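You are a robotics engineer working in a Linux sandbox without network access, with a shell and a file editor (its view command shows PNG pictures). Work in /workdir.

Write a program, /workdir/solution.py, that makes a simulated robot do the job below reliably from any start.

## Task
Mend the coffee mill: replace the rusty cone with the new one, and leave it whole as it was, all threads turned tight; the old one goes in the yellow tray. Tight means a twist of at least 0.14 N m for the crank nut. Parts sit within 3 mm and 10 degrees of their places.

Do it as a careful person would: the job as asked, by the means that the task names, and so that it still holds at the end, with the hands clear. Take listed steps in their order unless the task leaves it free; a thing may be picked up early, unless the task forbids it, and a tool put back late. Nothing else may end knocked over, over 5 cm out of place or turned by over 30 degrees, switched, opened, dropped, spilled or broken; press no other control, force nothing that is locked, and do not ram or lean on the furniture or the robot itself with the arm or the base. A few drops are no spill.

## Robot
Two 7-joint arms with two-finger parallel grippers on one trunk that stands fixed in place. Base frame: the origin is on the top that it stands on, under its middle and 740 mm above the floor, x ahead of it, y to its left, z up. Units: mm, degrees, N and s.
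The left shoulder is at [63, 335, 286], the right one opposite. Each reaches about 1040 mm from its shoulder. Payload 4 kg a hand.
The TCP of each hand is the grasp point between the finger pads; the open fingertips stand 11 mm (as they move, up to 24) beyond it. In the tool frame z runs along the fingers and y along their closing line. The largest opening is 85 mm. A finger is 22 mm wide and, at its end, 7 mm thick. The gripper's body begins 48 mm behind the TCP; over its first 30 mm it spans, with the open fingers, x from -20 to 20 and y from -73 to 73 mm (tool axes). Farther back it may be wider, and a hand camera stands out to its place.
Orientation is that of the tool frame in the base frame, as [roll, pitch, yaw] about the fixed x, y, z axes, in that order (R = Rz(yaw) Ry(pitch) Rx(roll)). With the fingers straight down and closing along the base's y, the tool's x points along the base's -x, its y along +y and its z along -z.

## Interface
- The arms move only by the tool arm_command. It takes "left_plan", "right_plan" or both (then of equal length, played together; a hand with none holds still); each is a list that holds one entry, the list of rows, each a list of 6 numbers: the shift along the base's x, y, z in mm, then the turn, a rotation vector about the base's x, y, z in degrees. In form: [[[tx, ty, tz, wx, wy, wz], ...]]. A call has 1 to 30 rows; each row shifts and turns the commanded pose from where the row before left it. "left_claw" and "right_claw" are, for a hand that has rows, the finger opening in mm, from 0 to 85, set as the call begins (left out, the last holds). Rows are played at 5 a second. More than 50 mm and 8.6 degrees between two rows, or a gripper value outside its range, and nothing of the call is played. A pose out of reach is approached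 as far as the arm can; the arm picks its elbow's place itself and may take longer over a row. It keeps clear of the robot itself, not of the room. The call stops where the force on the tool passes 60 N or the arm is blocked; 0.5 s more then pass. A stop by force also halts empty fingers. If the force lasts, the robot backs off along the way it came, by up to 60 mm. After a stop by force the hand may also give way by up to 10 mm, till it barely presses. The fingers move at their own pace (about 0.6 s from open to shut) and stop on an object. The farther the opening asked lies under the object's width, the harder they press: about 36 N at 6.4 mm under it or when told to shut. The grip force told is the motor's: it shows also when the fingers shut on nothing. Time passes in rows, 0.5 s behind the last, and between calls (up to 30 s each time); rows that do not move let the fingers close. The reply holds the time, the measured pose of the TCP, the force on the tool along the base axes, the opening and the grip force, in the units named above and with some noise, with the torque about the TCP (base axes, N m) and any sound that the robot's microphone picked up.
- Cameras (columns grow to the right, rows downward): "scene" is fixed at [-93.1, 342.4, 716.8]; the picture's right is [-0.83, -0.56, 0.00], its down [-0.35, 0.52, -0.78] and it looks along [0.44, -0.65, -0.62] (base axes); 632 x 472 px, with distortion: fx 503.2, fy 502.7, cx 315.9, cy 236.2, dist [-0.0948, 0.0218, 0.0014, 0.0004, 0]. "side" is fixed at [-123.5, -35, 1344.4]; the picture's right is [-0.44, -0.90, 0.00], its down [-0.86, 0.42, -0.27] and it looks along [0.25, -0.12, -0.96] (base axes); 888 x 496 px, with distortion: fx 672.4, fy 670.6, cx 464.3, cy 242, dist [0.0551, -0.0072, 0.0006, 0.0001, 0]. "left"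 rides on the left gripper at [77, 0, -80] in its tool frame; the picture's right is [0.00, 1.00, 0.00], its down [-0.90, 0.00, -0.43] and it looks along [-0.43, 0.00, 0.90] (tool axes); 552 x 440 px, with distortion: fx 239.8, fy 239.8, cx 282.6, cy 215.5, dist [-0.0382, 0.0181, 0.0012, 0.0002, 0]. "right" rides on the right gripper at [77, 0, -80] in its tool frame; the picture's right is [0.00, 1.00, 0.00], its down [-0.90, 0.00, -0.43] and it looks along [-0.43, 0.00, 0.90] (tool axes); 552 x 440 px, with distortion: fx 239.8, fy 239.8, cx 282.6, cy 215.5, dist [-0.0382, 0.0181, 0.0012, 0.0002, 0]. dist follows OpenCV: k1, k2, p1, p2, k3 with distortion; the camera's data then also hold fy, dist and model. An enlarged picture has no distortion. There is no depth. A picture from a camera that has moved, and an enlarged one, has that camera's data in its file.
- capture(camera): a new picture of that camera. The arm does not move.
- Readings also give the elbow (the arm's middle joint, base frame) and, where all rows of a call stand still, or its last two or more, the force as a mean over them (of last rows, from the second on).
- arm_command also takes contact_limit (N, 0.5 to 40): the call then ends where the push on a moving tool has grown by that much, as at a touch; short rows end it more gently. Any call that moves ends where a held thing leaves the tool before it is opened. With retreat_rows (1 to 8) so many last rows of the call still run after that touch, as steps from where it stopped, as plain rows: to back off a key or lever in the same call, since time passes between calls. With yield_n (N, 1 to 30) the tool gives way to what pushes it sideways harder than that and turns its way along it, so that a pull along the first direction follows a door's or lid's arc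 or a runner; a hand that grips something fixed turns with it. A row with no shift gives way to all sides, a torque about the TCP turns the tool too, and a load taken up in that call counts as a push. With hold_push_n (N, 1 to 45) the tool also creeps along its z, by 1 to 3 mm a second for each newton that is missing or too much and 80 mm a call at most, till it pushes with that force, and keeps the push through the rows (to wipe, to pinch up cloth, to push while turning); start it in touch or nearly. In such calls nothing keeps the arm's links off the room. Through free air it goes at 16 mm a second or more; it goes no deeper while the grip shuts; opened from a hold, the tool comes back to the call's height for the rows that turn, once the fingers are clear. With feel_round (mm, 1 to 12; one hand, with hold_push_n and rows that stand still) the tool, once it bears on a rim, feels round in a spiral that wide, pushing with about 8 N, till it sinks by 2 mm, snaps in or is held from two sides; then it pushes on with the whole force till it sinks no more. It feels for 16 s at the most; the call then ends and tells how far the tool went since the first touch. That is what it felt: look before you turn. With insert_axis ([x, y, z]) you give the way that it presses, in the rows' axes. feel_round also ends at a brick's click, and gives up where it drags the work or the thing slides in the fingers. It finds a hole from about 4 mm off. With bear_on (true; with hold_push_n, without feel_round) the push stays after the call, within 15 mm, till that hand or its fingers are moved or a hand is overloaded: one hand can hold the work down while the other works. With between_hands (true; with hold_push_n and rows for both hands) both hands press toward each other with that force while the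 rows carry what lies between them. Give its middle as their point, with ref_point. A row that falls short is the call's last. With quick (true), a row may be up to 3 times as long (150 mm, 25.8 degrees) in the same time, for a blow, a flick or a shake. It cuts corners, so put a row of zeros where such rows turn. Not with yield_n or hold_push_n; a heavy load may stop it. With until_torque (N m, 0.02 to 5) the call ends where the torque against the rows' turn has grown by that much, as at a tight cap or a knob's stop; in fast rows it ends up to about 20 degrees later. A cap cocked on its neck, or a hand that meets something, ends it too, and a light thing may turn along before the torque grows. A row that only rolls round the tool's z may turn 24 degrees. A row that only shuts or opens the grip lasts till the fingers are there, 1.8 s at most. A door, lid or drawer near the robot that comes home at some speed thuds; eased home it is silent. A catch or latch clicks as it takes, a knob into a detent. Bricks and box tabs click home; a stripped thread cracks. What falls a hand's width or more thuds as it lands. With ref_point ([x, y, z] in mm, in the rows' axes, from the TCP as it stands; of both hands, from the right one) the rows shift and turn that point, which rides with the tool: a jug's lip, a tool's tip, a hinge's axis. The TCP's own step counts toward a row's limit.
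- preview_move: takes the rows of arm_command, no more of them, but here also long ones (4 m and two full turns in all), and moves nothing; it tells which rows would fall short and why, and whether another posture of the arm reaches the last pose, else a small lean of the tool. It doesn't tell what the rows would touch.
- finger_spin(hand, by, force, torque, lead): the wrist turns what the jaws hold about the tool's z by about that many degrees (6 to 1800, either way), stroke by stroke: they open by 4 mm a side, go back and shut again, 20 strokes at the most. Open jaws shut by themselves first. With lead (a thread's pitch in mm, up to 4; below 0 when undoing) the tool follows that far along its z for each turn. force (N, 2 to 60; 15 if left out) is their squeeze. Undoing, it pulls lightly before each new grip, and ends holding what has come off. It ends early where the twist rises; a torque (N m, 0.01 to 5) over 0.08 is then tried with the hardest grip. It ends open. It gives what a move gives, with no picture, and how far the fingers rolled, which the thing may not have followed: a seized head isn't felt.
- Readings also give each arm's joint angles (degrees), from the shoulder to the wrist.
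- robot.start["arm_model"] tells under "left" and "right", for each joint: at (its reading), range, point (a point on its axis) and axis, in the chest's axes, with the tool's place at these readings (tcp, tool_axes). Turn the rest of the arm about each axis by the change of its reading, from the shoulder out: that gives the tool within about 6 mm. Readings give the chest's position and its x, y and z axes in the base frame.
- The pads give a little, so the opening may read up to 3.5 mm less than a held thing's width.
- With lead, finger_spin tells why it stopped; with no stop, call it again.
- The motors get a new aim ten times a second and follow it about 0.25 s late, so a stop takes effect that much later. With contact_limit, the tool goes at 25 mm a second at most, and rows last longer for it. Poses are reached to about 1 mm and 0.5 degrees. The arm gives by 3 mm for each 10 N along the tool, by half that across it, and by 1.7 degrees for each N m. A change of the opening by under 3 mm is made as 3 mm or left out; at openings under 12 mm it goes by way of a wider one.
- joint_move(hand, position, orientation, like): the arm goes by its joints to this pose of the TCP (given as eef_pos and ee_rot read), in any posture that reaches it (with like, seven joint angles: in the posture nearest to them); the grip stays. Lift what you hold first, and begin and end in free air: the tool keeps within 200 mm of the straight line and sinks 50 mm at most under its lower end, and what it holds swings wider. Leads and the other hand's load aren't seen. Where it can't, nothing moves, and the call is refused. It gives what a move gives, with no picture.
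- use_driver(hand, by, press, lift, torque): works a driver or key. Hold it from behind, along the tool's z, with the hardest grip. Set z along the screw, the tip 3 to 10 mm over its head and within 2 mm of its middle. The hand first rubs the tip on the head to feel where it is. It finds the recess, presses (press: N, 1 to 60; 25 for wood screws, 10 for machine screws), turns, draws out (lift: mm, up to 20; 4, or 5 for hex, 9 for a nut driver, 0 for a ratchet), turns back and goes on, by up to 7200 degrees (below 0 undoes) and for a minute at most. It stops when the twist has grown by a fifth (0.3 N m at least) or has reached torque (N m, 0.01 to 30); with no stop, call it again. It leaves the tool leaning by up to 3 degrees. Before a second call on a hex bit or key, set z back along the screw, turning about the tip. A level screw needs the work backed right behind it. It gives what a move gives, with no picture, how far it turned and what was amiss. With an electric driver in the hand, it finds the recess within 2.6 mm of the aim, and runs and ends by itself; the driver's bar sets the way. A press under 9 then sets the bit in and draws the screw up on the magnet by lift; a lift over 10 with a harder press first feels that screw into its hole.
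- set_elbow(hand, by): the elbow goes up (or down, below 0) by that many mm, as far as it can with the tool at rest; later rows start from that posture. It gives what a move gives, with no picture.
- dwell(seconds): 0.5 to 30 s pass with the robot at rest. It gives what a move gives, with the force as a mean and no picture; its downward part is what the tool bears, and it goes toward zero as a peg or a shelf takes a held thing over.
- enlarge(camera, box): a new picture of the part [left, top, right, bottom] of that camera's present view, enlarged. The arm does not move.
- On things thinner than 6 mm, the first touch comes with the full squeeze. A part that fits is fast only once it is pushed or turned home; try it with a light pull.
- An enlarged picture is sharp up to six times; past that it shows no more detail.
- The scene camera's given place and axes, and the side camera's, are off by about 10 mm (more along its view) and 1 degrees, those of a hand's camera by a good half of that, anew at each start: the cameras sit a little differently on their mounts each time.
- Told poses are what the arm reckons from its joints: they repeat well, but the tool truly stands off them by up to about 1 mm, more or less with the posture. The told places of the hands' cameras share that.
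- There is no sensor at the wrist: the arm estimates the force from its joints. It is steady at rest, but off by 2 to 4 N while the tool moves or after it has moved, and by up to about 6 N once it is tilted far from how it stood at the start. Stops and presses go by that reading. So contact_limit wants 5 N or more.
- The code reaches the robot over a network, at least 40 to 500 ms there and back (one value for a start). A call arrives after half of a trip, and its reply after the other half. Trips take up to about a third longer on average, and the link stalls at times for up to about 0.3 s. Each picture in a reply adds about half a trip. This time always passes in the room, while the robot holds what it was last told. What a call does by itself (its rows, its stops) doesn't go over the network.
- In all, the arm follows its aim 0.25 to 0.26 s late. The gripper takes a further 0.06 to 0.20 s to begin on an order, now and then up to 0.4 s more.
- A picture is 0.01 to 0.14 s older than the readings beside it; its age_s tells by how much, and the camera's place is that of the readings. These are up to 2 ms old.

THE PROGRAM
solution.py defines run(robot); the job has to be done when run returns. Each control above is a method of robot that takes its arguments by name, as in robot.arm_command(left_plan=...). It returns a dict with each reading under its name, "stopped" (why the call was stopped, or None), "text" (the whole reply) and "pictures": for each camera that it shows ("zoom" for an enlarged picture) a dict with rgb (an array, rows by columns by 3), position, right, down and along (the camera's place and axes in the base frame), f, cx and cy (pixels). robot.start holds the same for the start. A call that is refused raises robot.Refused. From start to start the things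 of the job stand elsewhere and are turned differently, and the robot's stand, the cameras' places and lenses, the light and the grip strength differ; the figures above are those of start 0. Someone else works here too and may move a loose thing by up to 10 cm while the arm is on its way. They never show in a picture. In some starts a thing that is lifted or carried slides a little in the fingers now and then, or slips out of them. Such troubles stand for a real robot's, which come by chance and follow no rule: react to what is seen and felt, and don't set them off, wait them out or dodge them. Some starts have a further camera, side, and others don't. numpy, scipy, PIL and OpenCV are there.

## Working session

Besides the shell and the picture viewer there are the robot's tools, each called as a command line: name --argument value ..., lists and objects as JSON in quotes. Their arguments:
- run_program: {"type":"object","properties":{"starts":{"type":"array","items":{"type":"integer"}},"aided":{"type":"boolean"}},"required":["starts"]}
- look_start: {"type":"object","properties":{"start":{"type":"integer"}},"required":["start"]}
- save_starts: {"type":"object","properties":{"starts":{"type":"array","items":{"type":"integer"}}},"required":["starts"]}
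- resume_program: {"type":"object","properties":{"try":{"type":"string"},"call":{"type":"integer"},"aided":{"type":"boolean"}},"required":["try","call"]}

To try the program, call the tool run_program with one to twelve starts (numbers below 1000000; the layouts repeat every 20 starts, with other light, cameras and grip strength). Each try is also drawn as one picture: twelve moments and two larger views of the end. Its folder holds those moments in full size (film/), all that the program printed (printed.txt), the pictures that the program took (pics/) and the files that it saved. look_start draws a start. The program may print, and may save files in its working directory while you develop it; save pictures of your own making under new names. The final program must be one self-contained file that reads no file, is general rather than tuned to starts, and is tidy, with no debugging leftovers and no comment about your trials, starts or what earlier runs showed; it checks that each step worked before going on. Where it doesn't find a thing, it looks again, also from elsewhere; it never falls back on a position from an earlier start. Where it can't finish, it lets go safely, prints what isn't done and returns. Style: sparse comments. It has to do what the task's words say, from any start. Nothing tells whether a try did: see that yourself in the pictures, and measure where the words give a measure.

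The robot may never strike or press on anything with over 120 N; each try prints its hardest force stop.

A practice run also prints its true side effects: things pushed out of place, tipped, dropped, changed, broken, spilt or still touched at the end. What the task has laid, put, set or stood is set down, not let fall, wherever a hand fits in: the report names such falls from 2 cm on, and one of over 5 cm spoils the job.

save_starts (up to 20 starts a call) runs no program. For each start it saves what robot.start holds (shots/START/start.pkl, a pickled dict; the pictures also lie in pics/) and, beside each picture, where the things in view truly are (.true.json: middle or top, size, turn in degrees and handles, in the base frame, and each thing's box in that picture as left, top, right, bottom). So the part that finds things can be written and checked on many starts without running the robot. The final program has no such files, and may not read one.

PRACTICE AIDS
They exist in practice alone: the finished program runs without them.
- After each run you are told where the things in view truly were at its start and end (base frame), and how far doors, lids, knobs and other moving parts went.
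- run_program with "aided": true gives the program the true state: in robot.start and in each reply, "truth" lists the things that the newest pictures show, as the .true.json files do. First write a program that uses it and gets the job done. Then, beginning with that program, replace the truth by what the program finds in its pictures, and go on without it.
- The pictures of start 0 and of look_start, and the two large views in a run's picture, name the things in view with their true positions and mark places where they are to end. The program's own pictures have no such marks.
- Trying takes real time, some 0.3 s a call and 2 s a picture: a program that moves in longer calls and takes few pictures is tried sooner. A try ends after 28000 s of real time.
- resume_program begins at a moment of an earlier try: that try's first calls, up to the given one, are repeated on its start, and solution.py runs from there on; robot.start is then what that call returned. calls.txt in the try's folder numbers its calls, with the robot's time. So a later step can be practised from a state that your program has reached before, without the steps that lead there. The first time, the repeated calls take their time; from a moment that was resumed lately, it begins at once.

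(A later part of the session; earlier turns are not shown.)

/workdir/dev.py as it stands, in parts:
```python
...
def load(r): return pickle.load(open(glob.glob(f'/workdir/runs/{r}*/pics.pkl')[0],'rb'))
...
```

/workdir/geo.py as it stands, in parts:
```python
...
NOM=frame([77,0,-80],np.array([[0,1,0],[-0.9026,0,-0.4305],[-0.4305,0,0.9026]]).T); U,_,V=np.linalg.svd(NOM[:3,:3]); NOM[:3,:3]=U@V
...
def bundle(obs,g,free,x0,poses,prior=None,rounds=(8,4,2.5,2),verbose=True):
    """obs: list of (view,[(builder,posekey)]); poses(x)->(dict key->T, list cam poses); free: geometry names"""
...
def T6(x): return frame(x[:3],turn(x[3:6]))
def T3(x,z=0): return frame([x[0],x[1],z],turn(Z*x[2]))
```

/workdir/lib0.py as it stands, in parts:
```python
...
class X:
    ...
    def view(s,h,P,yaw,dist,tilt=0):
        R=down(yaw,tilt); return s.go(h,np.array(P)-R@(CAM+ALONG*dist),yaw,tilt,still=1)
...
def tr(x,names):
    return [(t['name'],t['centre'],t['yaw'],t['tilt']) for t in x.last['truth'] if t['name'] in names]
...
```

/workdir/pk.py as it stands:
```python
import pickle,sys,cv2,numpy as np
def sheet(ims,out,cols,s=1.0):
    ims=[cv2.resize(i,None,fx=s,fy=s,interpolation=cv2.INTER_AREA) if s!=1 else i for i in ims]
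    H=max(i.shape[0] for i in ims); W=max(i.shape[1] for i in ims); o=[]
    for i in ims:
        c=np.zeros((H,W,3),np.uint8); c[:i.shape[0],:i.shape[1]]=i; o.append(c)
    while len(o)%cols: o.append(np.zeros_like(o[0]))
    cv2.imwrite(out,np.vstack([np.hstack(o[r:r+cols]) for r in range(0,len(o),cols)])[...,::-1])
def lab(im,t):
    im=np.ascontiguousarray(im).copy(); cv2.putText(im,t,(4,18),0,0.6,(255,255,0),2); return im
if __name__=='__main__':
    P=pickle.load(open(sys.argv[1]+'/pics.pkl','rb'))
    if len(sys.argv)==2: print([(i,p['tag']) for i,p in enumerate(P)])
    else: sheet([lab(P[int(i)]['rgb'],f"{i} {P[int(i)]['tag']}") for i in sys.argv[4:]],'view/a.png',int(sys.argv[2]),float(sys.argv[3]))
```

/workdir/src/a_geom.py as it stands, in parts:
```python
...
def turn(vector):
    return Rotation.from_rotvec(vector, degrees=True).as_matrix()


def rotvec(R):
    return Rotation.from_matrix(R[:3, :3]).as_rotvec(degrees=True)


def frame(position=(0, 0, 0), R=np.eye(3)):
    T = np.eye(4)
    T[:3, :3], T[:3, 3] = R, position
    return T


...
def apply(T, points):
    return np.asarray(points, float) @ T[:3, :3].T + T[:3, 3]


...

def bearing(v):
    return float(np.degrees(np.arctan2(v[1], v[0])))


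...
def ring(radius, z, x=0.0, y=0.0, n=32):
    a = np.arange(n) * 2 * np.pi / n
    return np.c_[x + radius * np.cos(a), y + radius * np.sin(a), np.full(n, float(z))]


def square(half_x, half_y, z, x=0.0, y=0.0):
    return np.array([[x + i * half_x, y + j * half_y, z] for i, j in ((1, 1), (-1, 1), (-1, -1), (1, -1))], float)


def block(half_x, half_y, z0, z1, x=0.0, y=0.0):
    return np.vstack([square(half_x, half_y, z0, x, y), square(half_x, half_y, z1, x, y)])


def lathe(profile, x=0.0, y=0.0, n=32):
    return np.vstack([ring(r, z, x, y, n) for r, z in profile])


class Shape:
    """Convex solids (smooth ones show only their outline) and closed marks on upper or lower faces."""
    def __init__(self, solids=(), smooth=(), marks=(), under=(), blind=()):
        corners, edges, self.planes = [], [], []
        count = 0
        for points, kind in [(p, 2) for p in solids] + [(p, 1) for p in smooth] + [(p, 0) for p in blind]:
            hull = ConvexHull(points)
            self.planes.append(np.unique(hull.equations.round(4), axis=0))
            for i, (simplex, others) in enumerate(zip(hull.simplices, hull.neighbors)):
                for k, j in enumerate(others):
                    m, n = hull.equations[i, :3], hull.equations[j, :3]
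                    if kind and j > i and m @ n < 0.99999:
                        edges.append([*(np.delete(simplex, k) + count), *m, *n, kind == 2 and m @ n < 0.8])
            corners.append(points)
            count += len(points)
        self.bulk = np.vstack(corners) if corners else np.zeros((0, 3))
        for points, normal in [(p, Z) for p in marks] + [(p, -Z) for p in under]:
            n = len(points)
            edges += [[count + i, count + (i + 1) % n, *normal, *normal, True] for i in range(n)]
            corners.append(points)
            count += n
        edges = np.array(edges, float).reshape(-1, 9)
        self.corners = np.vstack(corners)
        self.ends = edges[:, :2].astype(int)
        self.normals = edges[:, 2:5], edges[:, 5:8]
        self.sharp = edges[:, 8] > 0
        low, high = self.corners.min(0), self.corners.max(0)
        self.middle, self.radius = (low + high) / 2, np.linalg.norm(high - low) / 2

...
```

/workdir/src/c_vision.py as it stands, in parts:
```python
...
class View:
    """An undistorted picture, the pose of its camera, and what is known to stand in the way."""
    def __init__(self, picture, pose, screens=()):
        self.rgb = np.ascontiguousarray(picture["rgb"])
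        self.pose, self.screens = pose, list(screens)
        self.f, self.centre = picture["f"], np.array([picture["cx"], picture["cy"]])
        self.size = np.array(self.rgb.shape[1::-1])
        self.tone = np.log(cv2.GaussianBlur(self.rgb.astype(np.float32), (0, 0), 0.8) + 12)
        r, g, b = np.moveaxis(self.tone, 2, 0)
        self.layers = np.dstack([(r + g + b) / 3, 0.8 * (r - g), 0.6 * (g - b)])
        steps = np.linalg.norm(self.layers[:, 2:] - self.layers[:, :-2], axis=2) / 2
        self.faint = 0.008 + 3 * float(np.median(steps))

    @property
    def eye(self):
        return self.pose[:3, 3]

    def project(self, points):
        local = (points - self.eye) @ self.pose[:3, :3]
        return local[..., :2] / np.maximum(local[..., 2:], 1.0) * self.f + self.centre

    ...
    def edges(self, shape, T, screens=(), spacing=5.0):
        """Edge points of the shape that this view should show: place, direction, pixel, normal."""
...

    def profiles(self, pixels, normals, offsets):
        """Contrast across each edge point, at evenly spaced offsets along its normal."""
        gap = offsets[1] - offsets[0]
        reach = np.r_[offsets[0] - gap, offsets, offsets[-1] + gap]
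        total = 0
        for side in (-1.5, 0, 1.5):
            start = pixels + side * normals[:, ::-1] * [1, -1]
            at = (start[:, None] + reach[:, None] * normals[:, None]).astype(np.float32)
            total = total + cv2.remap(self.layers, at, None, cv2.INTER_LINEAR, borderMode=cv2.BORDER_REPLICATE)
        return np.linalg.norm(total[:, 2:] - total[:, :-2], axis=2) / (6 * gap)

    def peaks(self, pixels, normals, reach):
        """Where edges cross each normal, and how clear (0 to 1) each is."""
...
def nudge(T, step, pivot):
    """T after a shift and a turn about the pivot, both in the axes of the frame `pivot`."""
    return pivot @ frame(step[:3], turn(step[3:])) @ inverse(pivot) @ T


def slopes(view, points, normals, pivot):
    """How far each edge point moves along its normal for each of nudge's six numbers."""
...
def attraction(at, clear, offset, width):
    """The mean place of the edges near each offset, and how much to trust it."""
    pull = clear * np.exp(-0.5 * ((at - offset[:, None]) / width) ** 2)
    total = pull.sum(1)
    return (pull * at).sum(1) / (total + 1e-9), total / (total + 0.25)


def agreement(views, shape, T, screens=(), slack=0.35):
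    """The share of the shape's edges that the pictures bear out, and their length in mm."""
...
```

View /workdir/view/a.png

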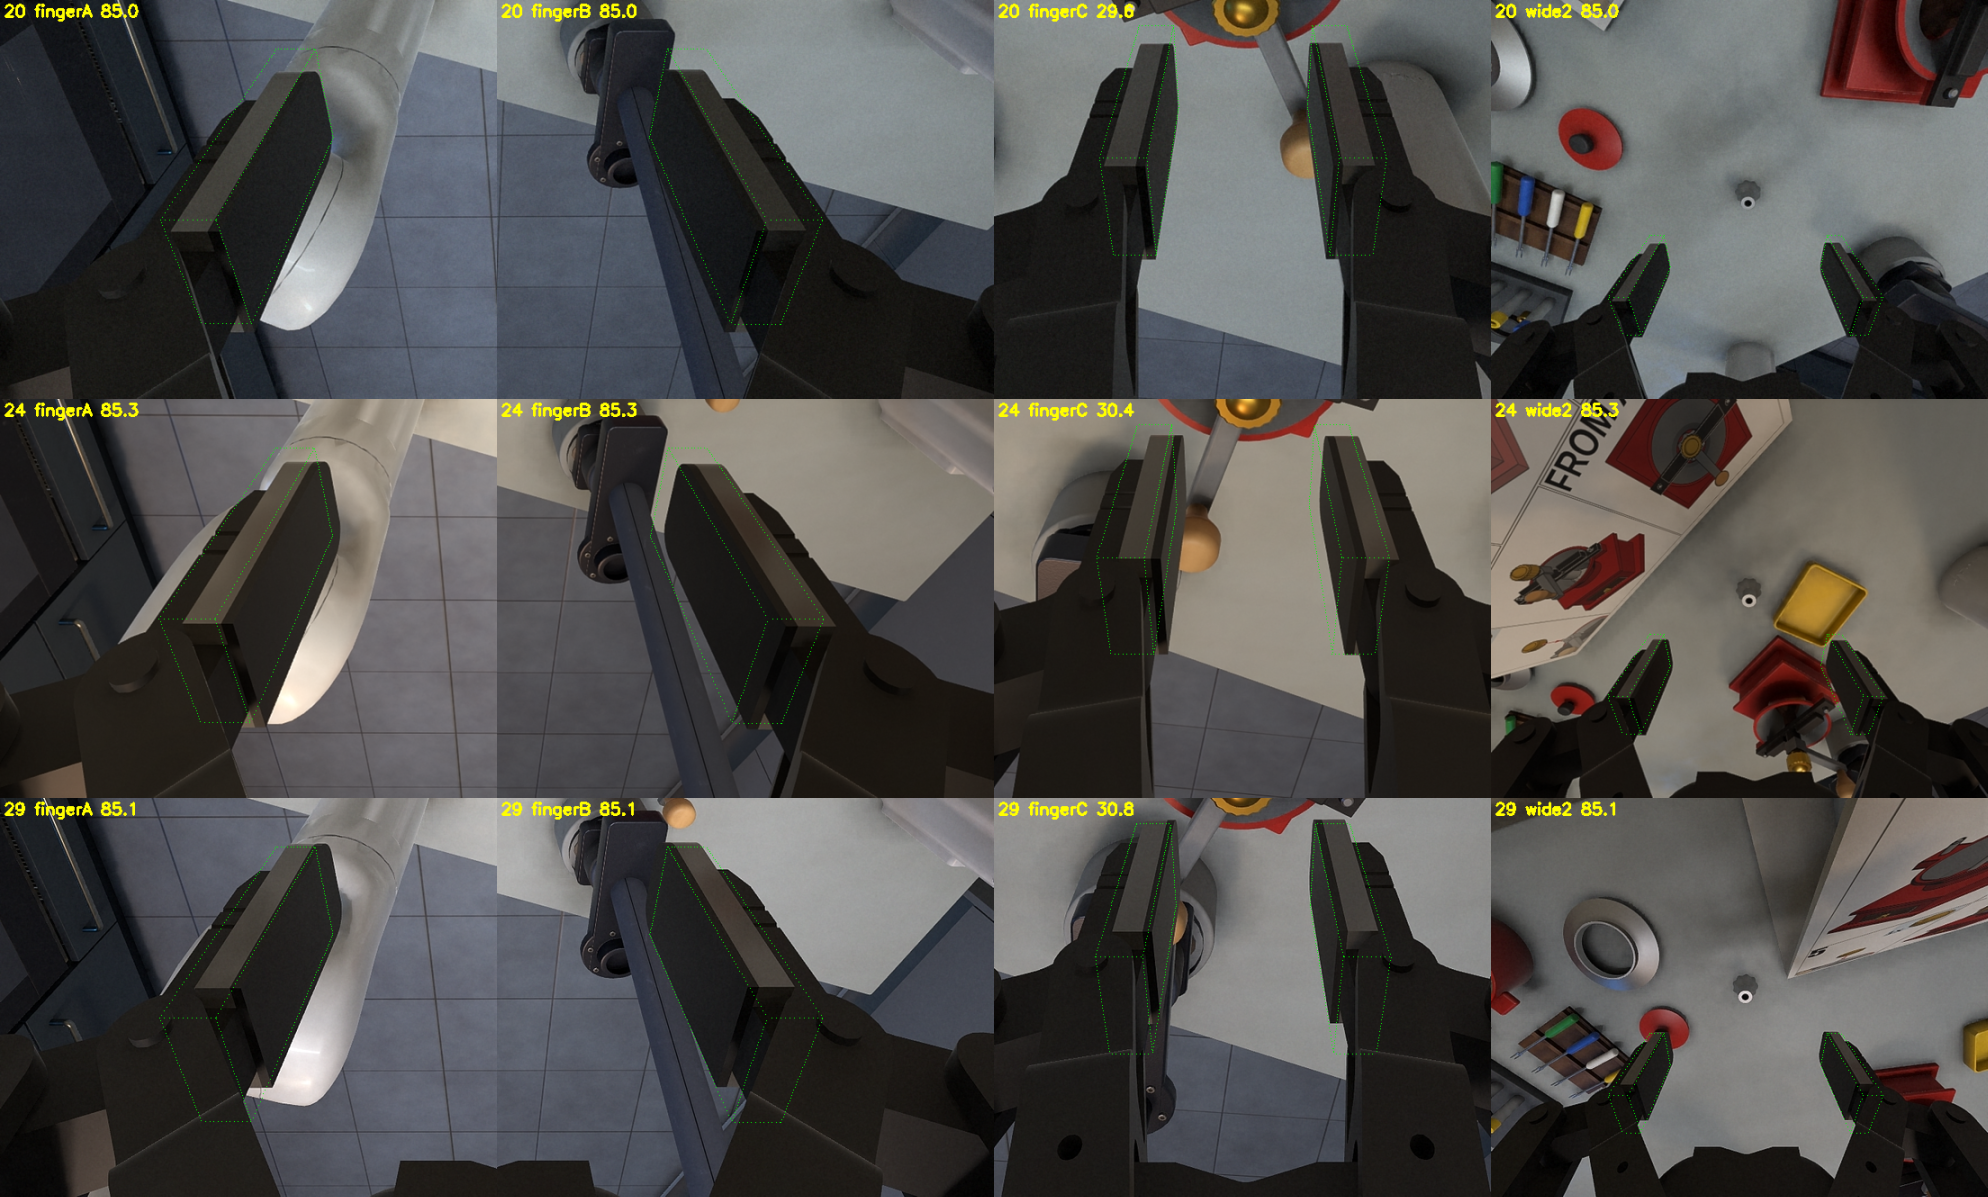

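```bash
cd /workdir && cat e7.py e8.py e9.py && python - <<'E'
import pickle,numpy as np
s=pickle.load(open('shots/0/start.pkl','rb'))
for j in s['arm_model']['left']['joints'] if 'joints' in s['arm_model']['left'] else [s['arm_model']['left']]: print(j)
print([k for k in s])
import json,glob
for n in range(20):
    T={}
    for f in glob.glob(f'shots/{n}/pics/*.true.json'):
        for t in json.load(open(f))['things']: T[t['name']]=t
    g=lambda k:(tuple(int(a) for a in T[k].get('centre',T[k].get('top'))[:2]),int(T[k]['yaw'])) if k in T else None
    print(n,g('coffee mill'),g('new cone'),g('scrap'),g('leaflet'),g('fondue lid'))
E
```

```text
def exact(x,h,P):
    for i in range(3):
        e=np.array(P)-x.pose(h)[0]
        if np.linalg.norm(e[:2])<0.45: break
        x.rows(h,[np.r_[e,0,0,0]])
def fit(x,h,M,z1,z0,yaw,w,name):
    p,R=x.cmd[h]
    x.go(h,[p[0],p[1],195]); x.go(h,M+[0,0,195],yaw); x.go(h,M+[0,0,z1+4],still=1); exact(x,h,M+[0,0,z1+4])
    x.zoom(h,M+[0,0,105],70,name+' hover');x.zoom(h,x.pose(h)[0]-[0,0,18],24,name+' hover'); print(name,x.st(h),tr(x,[name]))
    p,R=x.cmd[h]
    x.go(h,[p[0],p[1],z0-3],step=4,contact_limit=7); print('  in',x.st(h)); 
    x.zoom(h,M+[0,0,105],70,name+' in'); print('  ',tr(x,[name,'coffee mill']))
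    if w:
        x.grip(h,w); p,R=x.pose(h); x.go(h,[p[0],p[1],190]); 
def take(x,h,xy,z,yaw,w):
    x.go(h,[xy[0],xy[1],190],yaw,claw=w); x.go(h,[xy[0],xy[1],z],step=25,still=1); exact(x,h,[xy[0],xy[1],z])
    x.grip(h,0); print('grip',x.st(h))
def run(robot):
  x=X(robot); h='right'
  try:
    M=np.array([181.2,-23.5,0]); yaw=-87; a=az(h,M)
    x.go(h,[300,0,250],a)
    take(x,h,[304,174],43,a,32); fit(x,h,M,168,93,a,32,'new cone')
    take(x,h,[290,-60.3],24.6,93,32); fit(x,h,M,150,108.6,93,32,'bridge bar')
    take(x,h,[250.2,110],25,3,32); fit(x,h,M,150,127,3,32,'mill crank')
    take(x,h,[330,21],27,a,42); fit(x,h,M,152,141,a,0,'crank nut')
    print('MARK',x.n)
    for i in range(3):
        x.call('finger_spin',hand=h,by=180,lead=1.0,force=30,torque=0.2); print(x.st(h),x.extra())
        x.zoom(h,M+[0,0,130],24,'nut'); print(tr(x,['crank nut','coffee mill','mill crank']))
  finally:
    x.save()
def exact(x,h,P):
    for i in range(3):
        e=np.array(P)-x.pose(h)[0]
        if np.linalg.norm(e[:2])<0.45: break
        x.rows(h,[np.r_[e,0,0,0]])
def fit(x,h,M,z1,z0,yaw,w,name):
    p,R=x.cmd[h]
    x.go(h,[p[0],p[1],195]); x.go(h,M+[0,0,195],yaw); x.go(h,M+[0,0,z1+4],still=1); exact(x,h,M+[0,0,z1+4])
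    x.zoom(h,M+[0,0,105],70,name+' hover');x.zoom(h,x.pose(h)[0]-[0,0,18],24,name+' hover'); print(name,x.st(h),tr(x,[name]))
    p,R=x.cmd[h]
    x.go(h,[p[0],p[1],z0-3],step=4,contact_limit=7); print('  in',x.st(h)); 
    x.zoom(h,M+[0,0,105],70,name+' in'); print('  ',tr(x,[name,'coffee mill']))
    if w:
        x.grip(h,w); p,R=x.pose(h); x.go(h,[p[0],p[1],190]); 
def take(x,h,xy,z,yaw,w):
    x.go(h,[xy[0],xy[1],190],yaw,claw=w); x.go(h,[xy[0],xy[1],z],step=25,still=1); exact(x,h,[xy[0],xy[1],z])
    x.grip(h,0); print('grip',x.st(h))

def run(robot):
  x=X(robot); h='right'
  try:
    M=np.array([181.2,-23.5,0]); yaw=-87; a=az(h,M)
    take(x,h,[330,21],27,a+20,42); fit(x,h,M,152,141,a+60,0,'crank nut')
    print('MARK',x.n)
    for i in range(2):
        x.call('finger_spin',hand=h,by=180,lead=1.0,force=30,torque=0.2); print(x.st(h),x.extra())
        x.zoom(h,M+[0,0,130],24,'nut'); print(tr(x,['crank nut','coffee mill','mill crank']))
  finally:
    x.save()
def run(robot):
  x=X(robot); h='right'
  try:
    M=np.array([181.2,-23.5,0]); a=az(h,M)
    x.go(h,M+[0,0,146.8],a+100,claw=36)
    for i in range(9):
        x.grip(h,0)
        x.rows(h,[np.array([0,0,-20/360,0,0,-20])]*10,until_torque=0.25)
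        print(x.last['time'],x.last[h+'_moment'],x.last[h+'_wrist_force'],x.last['stopped'])
        x.grip(h,36); x.go(h,yaw=a); x.go(h,yaw=a+100)
    x.go(h,yaw=a+40); x.zoom(h,M+[0,0,130],24,'nut'); print(tr(x,['crank nut','coffee mill','mill crank']))
    print('MARK',x.n)
    x.call('finger_spin',hand=h,by=540,lead=1.0,force=30,torque=0.2); print(x.st(h),x.extra())
    x.zoom(h,M+[0,0,130],24,'nut'); print(tr(x,['crank nut','coffee mill','mill crank']))
    print('MARK',x.n)
    x.go(h,yaw=a+40); x.rows(h,[[0,0,0,0,0,-4]]*2); print(x.last[h+'_moment'])
    x.grip(h,0); print(x.last[h+'_moment'])
    for i in range(12):
        x.rows(h,[[0,0,0,0,0,-1.5 if i<6 else -5]]+[np.zeros(6)]*3); x.zoom(h,M+[0,0,130],24,'nut')
        print(x.last[h+'_ee_rot'][2],x.last[h+'_moment'][2],[t[2] for t in tr(x,['crank nut','coffee mill','mill crank'])],[l for l in x.log[-2][2]['text'].split('\n') if 'heard' in l])
  finally:
    x.save()
{'at': [31.35, 46.67, -20.6, 41.12, 14.84, 93.91, 135.22], 'range': [[-175.0, 175.0], [-126.0, 126.0], [-175.0, 175.0], [2.0, 145.0], [-175.0, 175.0], [-117.0, 117.0], [-175.0, 175.0]], 'point': [[60.0, 330.0, -128.3], [62.8, 334.6, 0.0], [196.8, 260.4, 144.4], [323.1, 176.5, 290.4], [466.3, 25.8, 306.5], [541.2, -48.7, 313.8], [541.2, -49.0, 146.3]], 'axis': [[0.0, 0.0, -1.0], [0.5202, 0.854, 0.0], [0.6212, -0.3784, 0.6862], [0.6931, 0.6739, -0.2559], [0.7084, -0.7024, 0.0692], [0.7041, 0.7101, -0.0003], [0.0005, -0.001, -1.0]], 'slides': [False, False, False, False, False, False, False], 'tcp': [541.3, -49.1, 4.3], 'tool_axes': [[-1.0, -0.0004, -0.0005], [-0.0004, 1.0, -0.001], [0.0005, -0.001, -1.0]]}
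['stopped', 'text', 'time', 'left_eef_pos', 'left_ee_rot', 'left_wrist_force', 'left_moment', 'left_grip_width', 'left_gripper_force', 'left_joint angles', 'left_elbow', 'right_eef_pos', 'right_ee_rot', 'right_wrist_force', 'right_moment', 'right_grip_width', 'right_gripper_force', 'right_joint angles', 'right_elbow', 'chest position', 'chest axes', 'pictures', 'arm_model']
0 ((214, -219), -64) ((251, 8), 30) ((242, -406), -107) ((491, -301), -107) ((447, 42), -90)
1 ((187, 28), -80) ((265, 142), -106) ((264, -216), -125) ((494, -172), -99) ((497, 242), -90)
2 ((133, -117), -89) ((38, 156), -170) ((297, -26), -56) ((473, 154), -63) None
3 ((263, 25), -63) ((111, 118), -72) ((438, -78), -41) ((534, 143), -65) None
4 ((195, -64), -100) ((319, -182), 114) ((229, -207), -89) ((526, -197), -110) ((497, 142), -90)
5 ((181, -24), -87) ((304, 174), 15) ((203, -238), -117) ((465, -158), -105) ((447, 192), -90)
6 ((158, -118), -122) ((289, -61), 124) ((218, -373), -103) ((487, -315), -107) ((447, 42), -90)
7 ((182, 110), -10) ((42, 216), 123) ((355, -19), -46) ((438, 238), -60) ((180, 452), -45)
8 ((158, -54), -105) ((290, 0), -104) ((309, -286), -92) ((543, -193), -105) ((497, 142), -90)
9 ((169, -51), -113) ((489, 55), -119) ((210, -226), -98) ((508, -226), -105) ((497, 192), -90)
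10 ((191, -62), -101) ((271, 176), -89) ((193, -234), -108) ((457, -178), -105) ((447, 192), -90)
11 ((202, -183), -129) ((267, -12), 114) ((195, -398), -112) ((487, -319), -108) ((447, 42), -90)
12 ((180, 47), -118) ((307, 212), 58) ((193, -123), -61) ((443, -107), -107) ((397, 242), -90)
13 ((204, 135), -33) ((217, -4), -96) ((222, -157), -95) ((472, -55), -106) ((447, 292), -90)
14 ((189, 81), -131) ((405, 122), 176) ((209, -147), 95) ((478, -171), -104) ((447, 192), -90)
15 ((213, -10), -45) ((322, 158), 131) ((242, -205), -119) ((530, -159), -108) ((497, 242), -90)
16 ((229, 3), -56) ((176, 190), 8) ((380, -82), -82) ((507, 159), -57) ((251, 381), -45)
17 ((260, 17), 22) ((209, 183), 51) ((406, -62), -45) ((556, 121), -63) ((251, 381), -45)
18 ((217, 109), -34) ((322, 11), 99) ((371, -118), -47) ((523, 175), -64) None
19 ((216, -29), -101) ((324, 170), -120) ((264, -215), -86) ((523, -126), -102) ((497, 242), -90)
```

```bash
cd /workdir && cat > src/b_models.py <<'E'


# ---------------------------------------------------------------- the things, in mm

def lobed(outer, inner, z, lobes):
    points = ring(1, z, n=8 * lobes)
    points[:, :2] *= (inner + (outer - inner) * np.cos(np.arange(8 * lobes) * np.pi / 8) ** 2)[:, None]
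    return points


def rounded(half_x, half_y, radius, z):
    return np.vstack([ring(radius, z, x, y, 16)[np.arange(4 * k, 4 * k + 5) % 16]
                      for k, (x, y, _) in enumerate(square(half_x - radius, half_y - radius, 0))])


SIDES = (1, -1)
RIM, SHAFT_TOP, PIN_X, KNOB_X = 84.0, 125.0, 58.4, 76.3

MILL = Shape(
    [block(65, 65, 0, 6.5), block(57.3, 57.3, 43, 51)]
    + [block(7.6, 8.7, 76.5, RIM, k * 58.7) for k in SIDES]
    + [lathe([(3, RIM), (3, 93.3), (2.3, 94.5)], k * PIN_X, n=16) for k in SIDES],
    marks=[ring(51.4, RIM, n=64), ring(47.4, RIM, n=64)],
    blind=[lathe([(22, 50), (50.4, 80), (50.4, RIM)]), block(52, 52, 6.5, 43)])
SHAFT = Shape([lathe([(4, RIM), (4, 102.2)], n=16), block(2.95, 2.95, 102.2, 112.7),
               lathe([(3, 112.7), (3, 123.5), (2, SHAFT_TOP)], n=16)])
CONE = Shape(
    [lathe([(8.9, 14.5), (8.9, 33)])],
    marks=[ring(4.55, 33), lobed(18, 15.7, 1.4, 9)], under=[ring(4.55, 0), lobed(18, 15.7, 0, 9)],
    blind=[lathe([(15.2, 0.3), (8.6, 14.5)])])
BAR = Shape(
    [block(67, 9, 0, 6.2), lathe([(8.9, 6.2), (8.9, 17.8)])] + [block(18.4, 6.9, 6.2, 11.6, k * 29.4) for k in SIDES],
    marks=[ring(4.75, 17.8)] + [ring(3.6, 6.2, k * PIN_X) for k in SIDES],
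    under=[ring(4.75, 0)] + [ring(3.6, 0, k * PIN_X) for k in SIDES])
CRANK = Shape(
    [block(9, 9, 0, 12), block(38.2, 5.9, 4, 10, 46.5)],
    smooth=[lathe([(5.5, 19), (11.6, 27), (12.4, 31), (12.2, 35), (11, 38), (7, 39.8)], KNOB_X, n=24),
            lathe([(4.8, 10), (4.8, 19)], KNOB_X, n=16)],
    marks=[square(4.1, 4.1, 12)], under=[square(4.1, 4.1, 0)])
NUT = Shape(
    [lathe([(13, 4.8), (13, 15.8)])],
    smooth=[lathe([(8.9, 15.8), (7.4, 18), (5.2, 19.8), (2, 20.9)], n=24), lathe([(7, 0), (7, 4.8)], n=24)],
    marks=[ring(9, 15.9)], under=[ring(3.2, 0)])
TRAY = Shape([np.vstack([rounded(49.8, 42.4, 8, z) for z in (0, 22)])], marks=[rounded(47.3, 39.9, 6, 22)])
E
cat > dev.py <<'E'
import pickle, numpy as np, cv2, json, glob, sys, time, os
for f in sorted(glob.glob('/workdir/src/*.py')): exec(compile(open(f).read(),f,'exec'))
from pk import sheet, lab
def toolpose(p):
    s=p['state'];h=p['hand']; return frame(s[h+'_eef_pos'],Rotation.from_euler('xyz',s[h+'_ee_rot'],degrees=True).as_matrix())
def told(p):
    U,_,V=np.linalg.svd(np.c_[p['right'],p['down'],p['along']]); return frame(p['position'],U@V)
def load(r): return pickle.load(open(glob.glob(f'/workdir/runs/{r}*/pics.pkl')[0],'rb'))
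def draw(view,items,up=1,screens=()):
    im=cv2.resize(view.rgb,None,fx=up,fy=up,interpolation=cv2.INTER_CUBIC) if up!=1 else view.rgb.copy()
    for k,(shape,T) in enumerate(items):
        _,px,_=view.edges(shape,T,[i for j,i in enumerate(items) if j!=k]+list(screens),spacing=4/up)
        for u in px: im[int(round((u[1]+.5)*up-.5)),int(round((u[0]+.5)*up-.5))]=[(0,255,0),(0,255,255),(255,0,255),(255,255,0),(80,80,255)][k%5]
    return im
E
cat > g4.py <<'E'
from g2 import *
import geo
def whole(g): return WHOLE
def pad(g,w):
    tip=np.interp(w,[30,85],[g['tip30'],g['tip85']]); y=w/2+np.interp(w,[30,85],[g['y30'],g['y85']]); s=[]; sm=[]
    for k in (1,-1):
        s.append(block(g['pad_w'],(g['pad_t']-g['rub'])/2,tip-g['pad_l'],tip,0,k*(y+(g['pad_t']+g['rub'])/2)))
        c=g['pad_c']; W=g['rub_w']; t=tip+g['rub_t']; b=tip-g['rub_l']
        prof=[(W,b),(-W,b)]+[(j*(W-c+c*np.cos(a)),t-c+c*np.sin(a)) for j in (1,-1) for a in np.radians([0,30,60,90])]
        sm.append(np.array([(x,k*(y+d),z) for x,z in prof for d in (0,g['rub'])]))
    blind=[block(13,8,tip-g['pad_l']-30,tip-g['pad_l']-3,0,k*(y+g['fb']+8)) for k in (1,-1)]
    return Shape(s,smooth=sm,blind=blind)
g=dict(pad_w=11.,pad_t=7.3,pad_l=37.5,y30=0.,y85=0.,tip85=11.,tip30=23.,rub=1.5,pad_c=2.,rub_w=11.,rub_t=0.,rub_l=37.5,fb=5.5)
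if __name__=='__main__':
  out={}; ims=[]
  for s in (20,22,24,27,29,34):
    P=load(f'012_start{s}'); tr=json.load(open(f'runs/012_start{s}/truth.json'))
    F=[p for p in P if p['tag'].startswith('finger')]; W=[p for p in P if p['tag']=='whole']
    h=W[0]['hand']; m=tr['coffee mill']; yaw=m['yaw']
    its=[(lambda g:MILL,'m'),(lambda g:BAR,'b'),(lambda g:CRANK,'k'),(lambda g:NUT,'n')]
    obs=[(View(p,told(p)),its) for p in W]
    def poses(x):
        M=T3(x[:3]); return dict(m=M,b=M@frame((0,0,84)),k=M@T3((0,0,-90+x[9]),102),n=M@frame((0,0,114.3))),[toolpose(p)@NOM@T6(x[3:9]) for p in W]
    x=np.r_[m['centre'][:2],yaw,np.zeros(7)]
    x,S,Ts=bundle(obs,{},[],x,poses,prior=lambda x:x[3:]/[4,4,4,.6,.6,.6,2]*3,rounds=(24,18,12,8,5,3,2.5),verbose=False)
    print(s,h,m['centre'],yaw,x.round(2).tolist())
    out[s]=x; ims.append(draw(obs[1][0],[(S[b],Ts[k]) for b,k in its]))
    for p in F: ims.append(draw(View(p,NOM@T6(x[3:9])),[(pad(g,p['state'][h+'_grip_width']),np.eye(4))]))
  pickle.dump(out,open('view/cal.pkl','wb')); sheet(ims[:16],'view/a.png',4,.9)
E
time python g4.py
```

```text
20 left [214.0, -219.0, 63.0] -64.0 [212.92, -219.42, -63.08, 0.93, -3.13, -2.9, 0.06, -0.37, -0.0, 0.3]
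22 left [133.0, -117.0, 63.0] -89.0 [132.64, -118.59, -88.2, 11.26, 3.14, -2.18, 0.72, -3.8, -2.04, 1.76]
24 left [195.0, -64.0, 63.0] -100.0 [194.42, -63.65, -100.79, -0.86, -2.16, -1.96, -0.3, -0.25, 0.78, 0.39]
27 right [182.0, 110.0, 63.0] -10.0 [181.78, 109.5, -10.31, 3.91, -4.23, -4.15, -0.43, 0.14, -0.23, 0.03]
29 left [169.0, -51.0, 63.0] -113.0 [168.69, -50.0, -112.56, -0.47, 0.26, -7.83, -0.42, 0.01, -0.11, 0.32]
34 right [189.0, 81.0, 63.0] -131.0 [188.43, 80.92, -130.41, -5.7, 5.41, -15.71, -0.19, 0.36, -0.24, 0.1]
real	0m4.045s
user	0m4.115s
sys	0m0.128s
```

View /workdir/view/a.png

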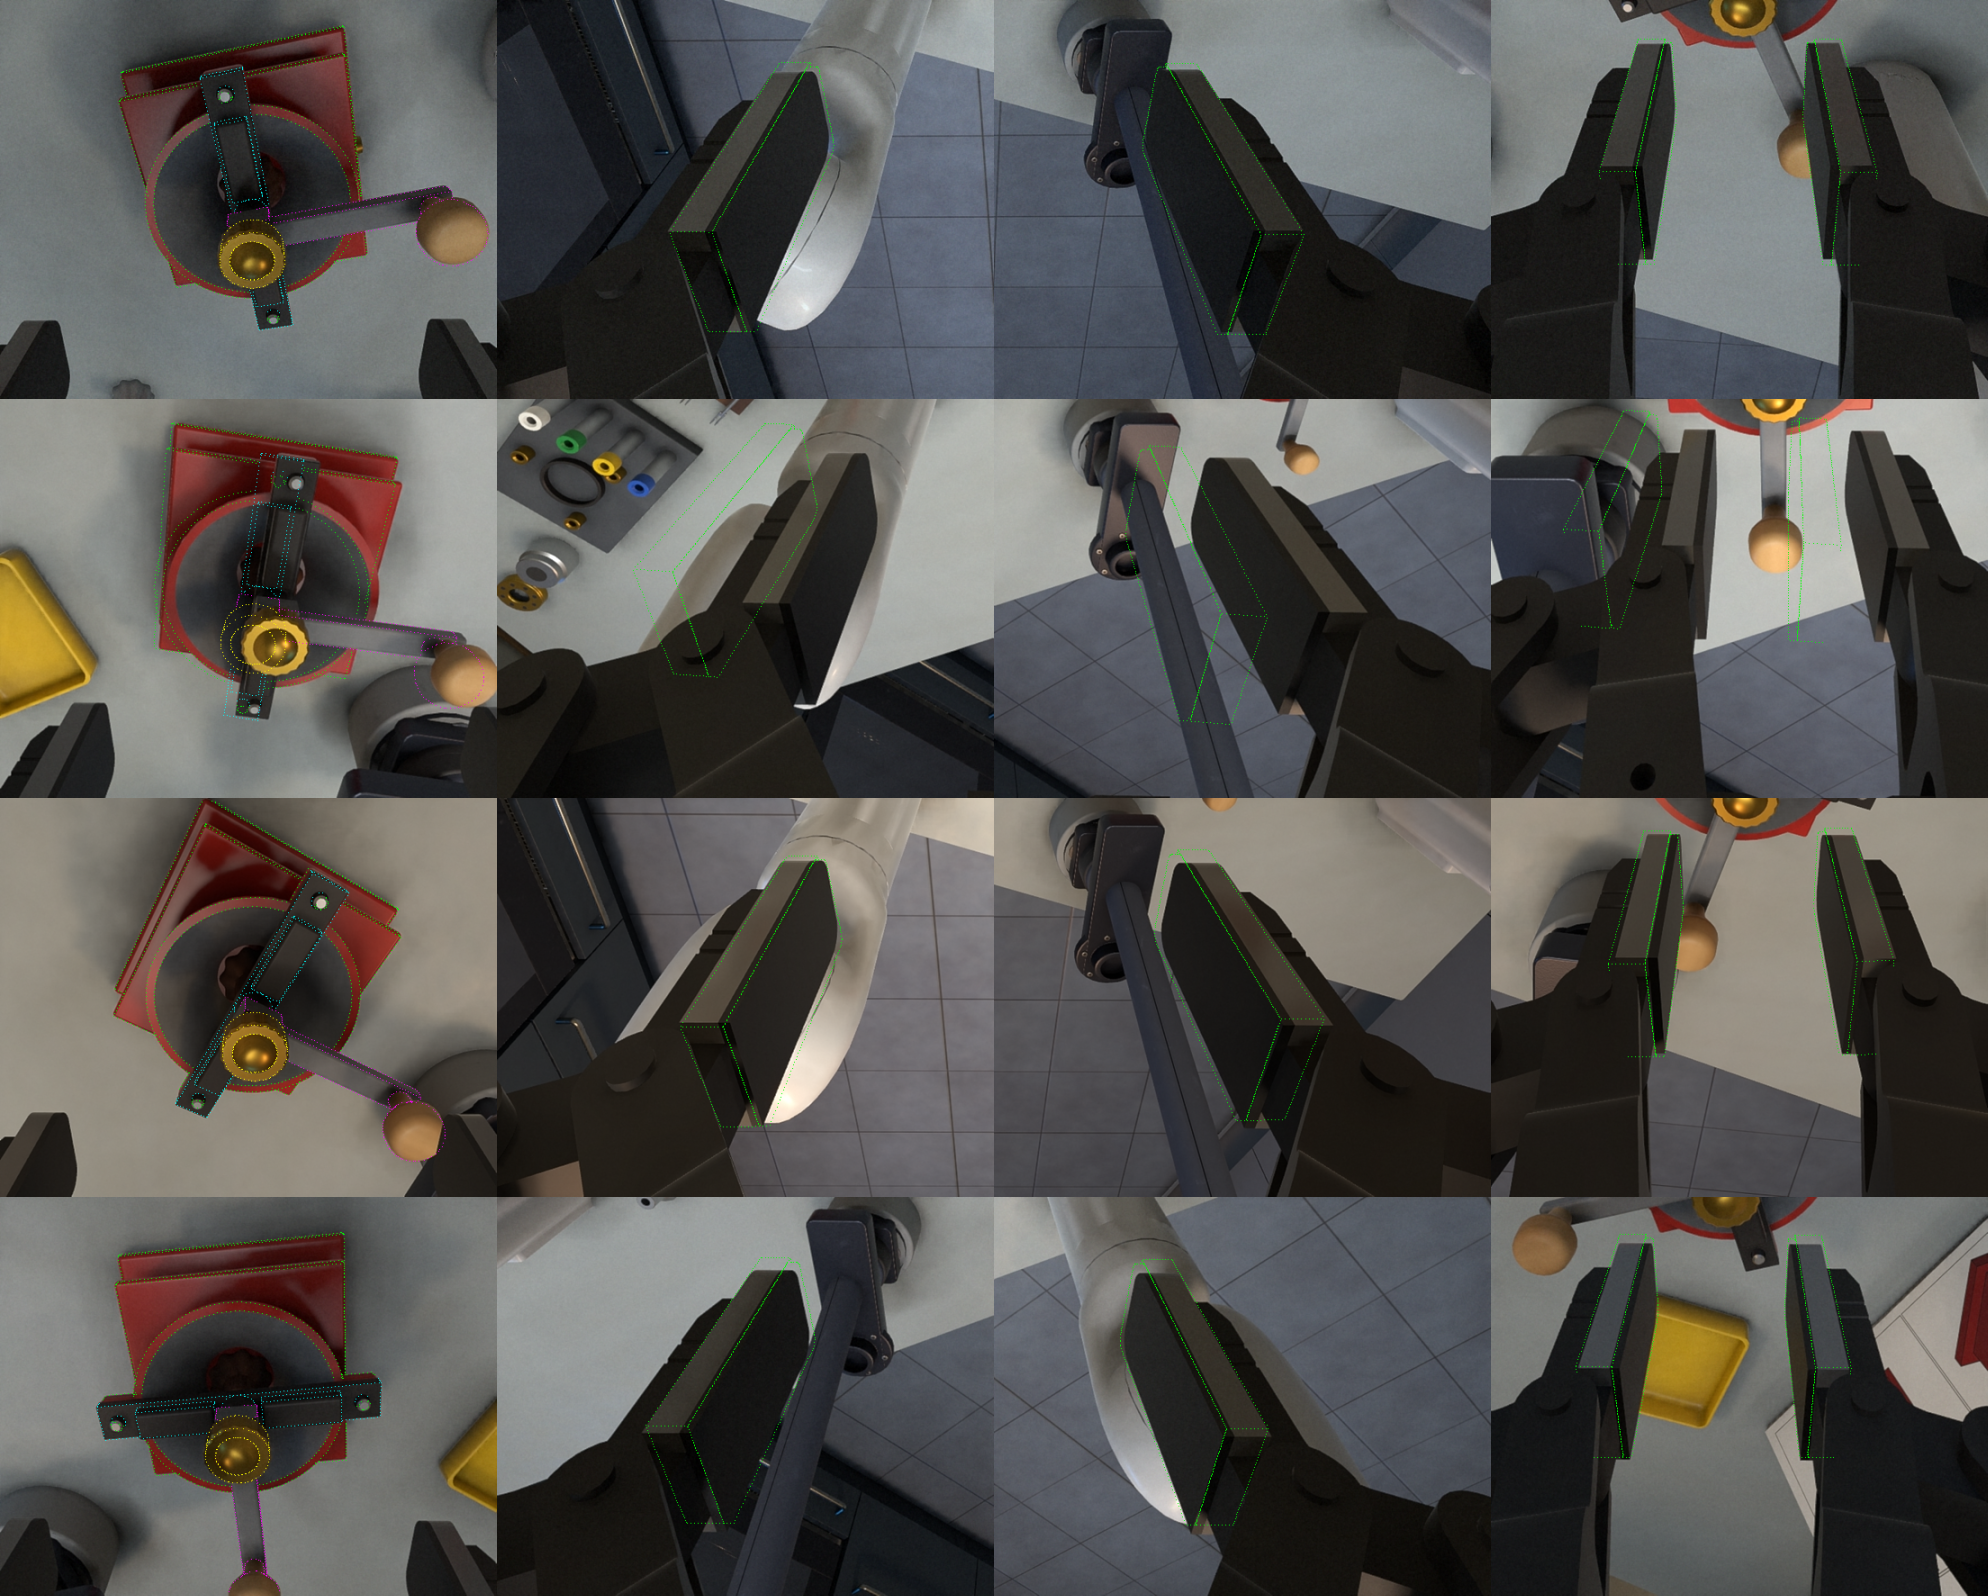

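```bash
cd /workdir && python - <<'E'
s=open('src/a_geom.py').read()
s=s.replace('''        corners, edges, self.planes = [], [], []
''','''        self.pieces = solids, smooth, marks, under, blind
        corners, edges, self.planes = [], [], []
''')
s+='''

def joined(*items):
    """One shape from upright (shape, pose) pairs."""
    return Shape(*([apply(T, piece) for shape, T in items for piece in shape.pieces[kind]] for kind in range(5)))
'''
s=s.replace('''def bearing(v):''','''def standing(x=0.0, y=0.0, z=0.0, yaw=0.0):
    return frame((x, y, z), turn(Z * yaw))


def grid(*axes):
    return np.stack(np.meshgrid(*axes, indexing="ij"), -1).reshape(-1, len(axes)).astype(float)


def span(reach, step):
    return np.arange(-np.ceil(reach / step), np.ceil(reach / step) + 0.5) * step


def bearing(v):''')
open('src/a_geom.py','w').write(s)
s=open('src/c_vision.py').read()
s=s.replace('''        self.faint = 0.008 + 3 * float(np.median(steps))
''','''        self.faint = 0.008 + 3 * float(np.median(steps))
        self.fields = {}
''')
s=s.replace('''    def profiles(self''','''    def field(self, blur):
        """The picture's edges as vectors at twice their angle, spread over `blur` pixels."""
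        if 0 not in self.fields:
            gx, gy = (cv2.Sobel(self.layers, cv2.CV_32F, i, 1 - i) / 8 for i in (1, 0))
            doubled = np.dstack([(gx * gx - gy * gy).sum(2), 2 * (gx * gy).sum(2)])
            power = np.linalg.norm(doubled, axis=2)
            angle = np.arctan2(doubled[..., 1], doubled[..., 0]) / 2
            v, u = np.indices(power.shape, dtype=np.float32)
            ahead, behind = (cv2.remap(power, u + k * np.cos(angle), v + k * np.sin(angle), cv2.INTER_LINEAR)
                             for k in SIDES)
            self.fields[0] = doubled * (((power >= ahead) & (power >= behind)) / (power + self.faint ** 2))[..., None]
        blur = 1.4 ** round(np.log(max(blur, 1.0)) / np.log(1.4))
        if blur not in self.fields:
            soft = cv2.GaussianBlur(self.fields[0], (0, 0), blur) * 2.5 * blur
            self.fields[blur] = soft / np.maximum(np.linalg.norm(soft, axis=2, keepdims=True), 1)
        return self.fields[blur]

    def profiles(self''')
i=s.index('def fit(')
s=s[:i]+'''def scan(views, shape, T, shifts, blur, screens=()):
    """How well the shape's edges meet the pictures' when T is moved by each shift; `blur` is in mm."""
    total, count = np.zeros(len(shifts)), 4
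    for view in views:
        scale = view.scale(apply(T, shape.middle))
        local, _, normals = view.edges(shape, T, screens, spacing=max(2.0, blur * scale))
        if len(local):
            pixels = view.project(apply(T, local) + shifts[:, None]).round().clip(0, view.size - 1).astype(int)
            doubled = np.c_[normals[:, 0] ** 2 - normals[:, 1] ** 2, 2 * normals[:, 0] * normals[:, 1]]
            total += np.einsum("nmk,mk->n", view.field(blur * scale)[pixels[..., 1], pixels[..., 0]], doubled)
            count += len(local)
    return total / count


def adjust(sights, T, spread, reach, axes=np.eye(3), pivot=(0, 0, 0), mount_spread=(0,) * 6):
    """Refine T, and the camera's place on its mount, from (view, shape, screens, fixed pose or None) sights."""
    spread = np.maximum(np.r_[spread, mount_spread].astype(float), 1e-4)
    moved, mount = np.zeros(12), np.eye(4)
    for stage_reach in (reach, min(reach / 2.5, 1.5), 0.5):
        found = []
        for view, shape, screens, fixed in sights:
            pose = T if fixed is None else fixed
            local, pixels, normals = view.edges(shape, pose, screens)
            if len(local):
                wide = np.clip(stage_reach * view.scale(apply(pose, shape.middle)), 2.0, 45.0)
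                found.append((view, fixed, local, pixels, normals, wide, *view.peaks(pixels, normals, 1.6 * wide)))
        for narrow in (0.7, 0.7, 0.55, 0.45, 0.35, 0.3, 0.25, 0.25):
            about = frame(apply(T, pivot), axes[:3, :3])
            stiffness, force = np.diag(spread ** -2), -moved * spread ** -2
            for view, fixed, local, pixels, normals, wide, at, clear in found:
                points = apply(T if fixed is None else fixed, local)
                offset = ((view.project(points) - pixels) * normals).sum(1)
                width = max(wide * narrow, 0.8)
                goal, trust = attraction(at, clear, offset, width)
                J = np.c_[slopes(view, points, normals, about) * (fixed is None),
                          -slopes(view, points, normals, view.pose)]
                weight = 0.15 * trust / width ** 2
                stiffness += (J.T * weight) @ J
                force += J.T @ (weight * (goal - offset))
            step = np.linalg.solve(stiffness, force)
            T, moved = nudge(T, step[:6], about), moved + step
            if any(mount_spread):
                change = frame(step[6:9], turn(step[9:]))
                mount = mount @ change
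                for view in {sight[0] for sight in sights}:
                    view.pose = view.pose @ change
    return T, mount


def fit(views, shape, T, spread, reach=3.0, screens=(), axes=np.eye(3), pivot=(0, 0, 0)):
    """Refine T. `spread` is how far each of its six numbers is expected to be off, in `axes`."""
    return adjust([(view, shape, screens, None) for view in views], T, spread, reach, axes, pivot)[0]
'''
open('src/c_vision.py','w').write(s)
E
cat > g5.py <<'E'
from g4 import *
WHOLE=joined((MILL,standing()),(BAR,standing(z=84)),(CRANK,standing(z=102,yaw=-90)),(NUT,standing(z=114.3)))
def calib(F,g):
    h=F[0]['hand']; vs=[View(p,NOM.copy()) for p in F]; sh=[pad(g,p['state'][h+'_grip_width']) for p in F]
    d=grid(span(12,1.5),span(12,1.5),span(24,3)); 
    sc=sum(scan([v],s,np.eye(4),-d@NOM[:3,:3].T,1.2) for v,s in zip(vs,sh)); b=d[sc.argmax()]
    for v in vs: v.pose=NOM@frame(b)
    _,m=adjust([(v,s,(),np.eye(4)) for v,s in zip(vs,sh)],np.eye(4),np.zeros(6),2,mount_spread=(3,3,5,.5,.5,.5))
    D=frame(b)@m
    return np.r_[D[:3,3],rotvec(D)],[round(agreement([v],s,np.eye(4))[0],2) for v,s in zip(vs,sh)],sc.max()/len(vs)
if __name__=='__main__':
  cal=pickle.load(open('view/cal.pkl','rb')); obs=[]; X0=[]; meta=[]
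  for j,s in enumerate((20,22,24,27,29,34)):
    P=load(f'012_start{s}'); tr=json.load(open(f'runs/012_start{s}/truth.json')); m=tr['coffee mill']
    F=[p for p in P if p['tag'].startswith('finger')]; W=[p for p in P if p['tag']=='whole']; t0=time.time()
    c,ag,sc=calib(F,g); print(s,c.round(2),ag,round(sc,2),round(time.time()-t0,2))
    vs=[View(p,toolpose(p)@NOM@T6(c)) for p in W]
    T,mm=adjust([(v,WHOLE,(),None) for v in vs],standing(*m['centre'][:2],0,m['yaw']),(3,3,0,0,0,3),5,mount_spread=(3,3,3,1,1,1))
    D=T6(c)@mm; c2=np.r_[D[:3,3],rotvec(D)]; print('   ',c2.round(2),T[:2,3].round(2),round(bearing(T[:,0]),2),agreement(vs,WHOLE,T))
    X0+=[*T[:2,3],bearing(T[:,0]),*c2]
    for p in W: obs.append((View(p,NOM),[(lambda g:WHOLE,j)])); meta.append((j,toolpose(p)))
    for p in F:
        w=p['state'][p['hand']+'_grip_width']; w=85.1 if w>80 else w
        obs.append((View(p,NOM),[((lambda w:lambda g:pad(g,w))(w),'I')])); meta.append((j,np.eye(4)))
  def poses(x):
    x=x.reshape(-1,9); T={j:T3(a[:3]) for j,a in enumerate(x)}; T['I']=np.eye(4); C=[NOM@T6(a[3:]) for a in x]
    return T,[t@C[j] for j,t in meta]
  x,S,Ts=bundle(obs,g,[k for k in g if k!='fb'],np.array(X0),poses,rounds=(8,5,3))
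  print(x.reshape(-1,9).round(2),g); pickle.dump((x,g),open('view/cal2.pkl','wb'))
  sheet([draw(obs[i][0],[(S[obs[i][1][0][0]],np.eye(4))]) for i in (3,4,5,9,10,11,33,34,35)],'view/a.png',3)
E
time python g5.py
```

```text
20 [ 1.38 -2.2  -1.51  0.02 -0.4   0.3 ] [0.63, 0.59, 0.62] 0.73 0.57
    [ 1.43 -3.05 -3.02  0.08 -0.48  0.19] [ 212.93 -219.45] -63.27 (0.5690454214531803, np.float64(2765.7561850776315))
22 [-7.48  0.2  -2.87 -0.03 -0.94 -0.38] [0.61, 0.63, 0.6] 0.73 0.43
    [-9.54 -0.66 -4.61 -0.09 -0.4  -1.07] [ 133.11 -118.76] -88.18 (0.562396780631857, np.float64(2811.4841110466236))
24 [-3.1  -0.8   0.13 -0.04  0.29 -0.35] [0.63, 0.67, 0.61] 0.73 0.43
    [-0.26 -1.85 -2.01 -0.23 -0.38  1.17] [194.36 -63.71] -101.14 (0.5859699495312887, np.float64(2926.6964011677587))
27 [ 3.57 -4.37 -2.1  -0.53  0.25 -0.37] [0.62, 0.63, 0.64] 0.75 0.5
    [ 3.81 -4.17 -4.24 -0.42  0.16 -0.35] [181.8  109.49] -10.18 (0.5699558742162653, np.float64(2904.3558184661347))
29 [-0.01  1.82 -6.36 -0.17 -0.14  0.21] [0.51, 0.49, 0.64] 0.72 0.44
    [-0.42  0.59 -7.9  -0.35 -0.   -0.09] [168.66 -50.05] -112.51 (0.6003415249060285, np.float64(3028.2391570110663))
34 [ -4.57   4.54 -13.85  -0.42   0.04   0.29] [0.53, 0.61, 0.67] 0.71 0.41
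    [ -7.09   5.24 -15.93  -0.23   0.66  -0.78] [188.47  80.92] -129.76 (0.5071524421484481, np.float64(3100.4203462981045))
8 36509 med 0.76
5 36170 med 0.579
3 35382 med 0.496
[[ 2.1292e+02 -2.1945e+02 -6.3420e+01  1.6700e+00 -2.9200e+00 -2.9100e+00
   1.1000e-01 -5.3000e-01  3.3000e-01]
 [ 1.3306e+02 -1.1877e+02 -8.8830e+01 -8.1400e+00 -3.7000e-01 -4.6500e+00
  -1.0000e-02 -7.1000e-01 -4.8000e-01]
 [ 1.9444e+02 -6.3680e+01 -9.9530e+01 -2.9800e+00 -1.2600e+00 -1.6900e+00
  -1.1000e-01  2.3000e-01 -2.9000e-01]
 [ 1.8179e+02  1.0950e+02 -1.0170e+01  3.8000e+00 -4.6800e+00 -4.1200e+00
  -5.2000e-01  1.7000e-01 -3.6000e-01]
 [ 1.6865e+02 -5.0030e+01 -1.1285e+02 -1.0000e-01  8.8000e-01 -7.7400e+00
  -2.9000e-01 -8.0000e-02  2.3000e-01]
 [ 1.8852e+02  8.0970e+01 -1.3095e+02 -4.9300e+00  4.5400e+00 -1.6310e+01
  -3.5000e-01  1.7000e-01  2.6000e-01]] {'pad_w': 11.1, 'pad_t': 6.68, 'pad_l': 34.44, 'y30': 0.26, 'y85': 0.73, 'tip85': 8.14, 'tip30': 19.99, 'rub': 1.52, 'pad_c': 4.17, 'rub_w': 11.1, 'rub_t': 2.61, 'rub_l': 33.69, 'fb': 5.5}
real	0m13.991s
user	0m17.352s
sys	0m0.625s
```

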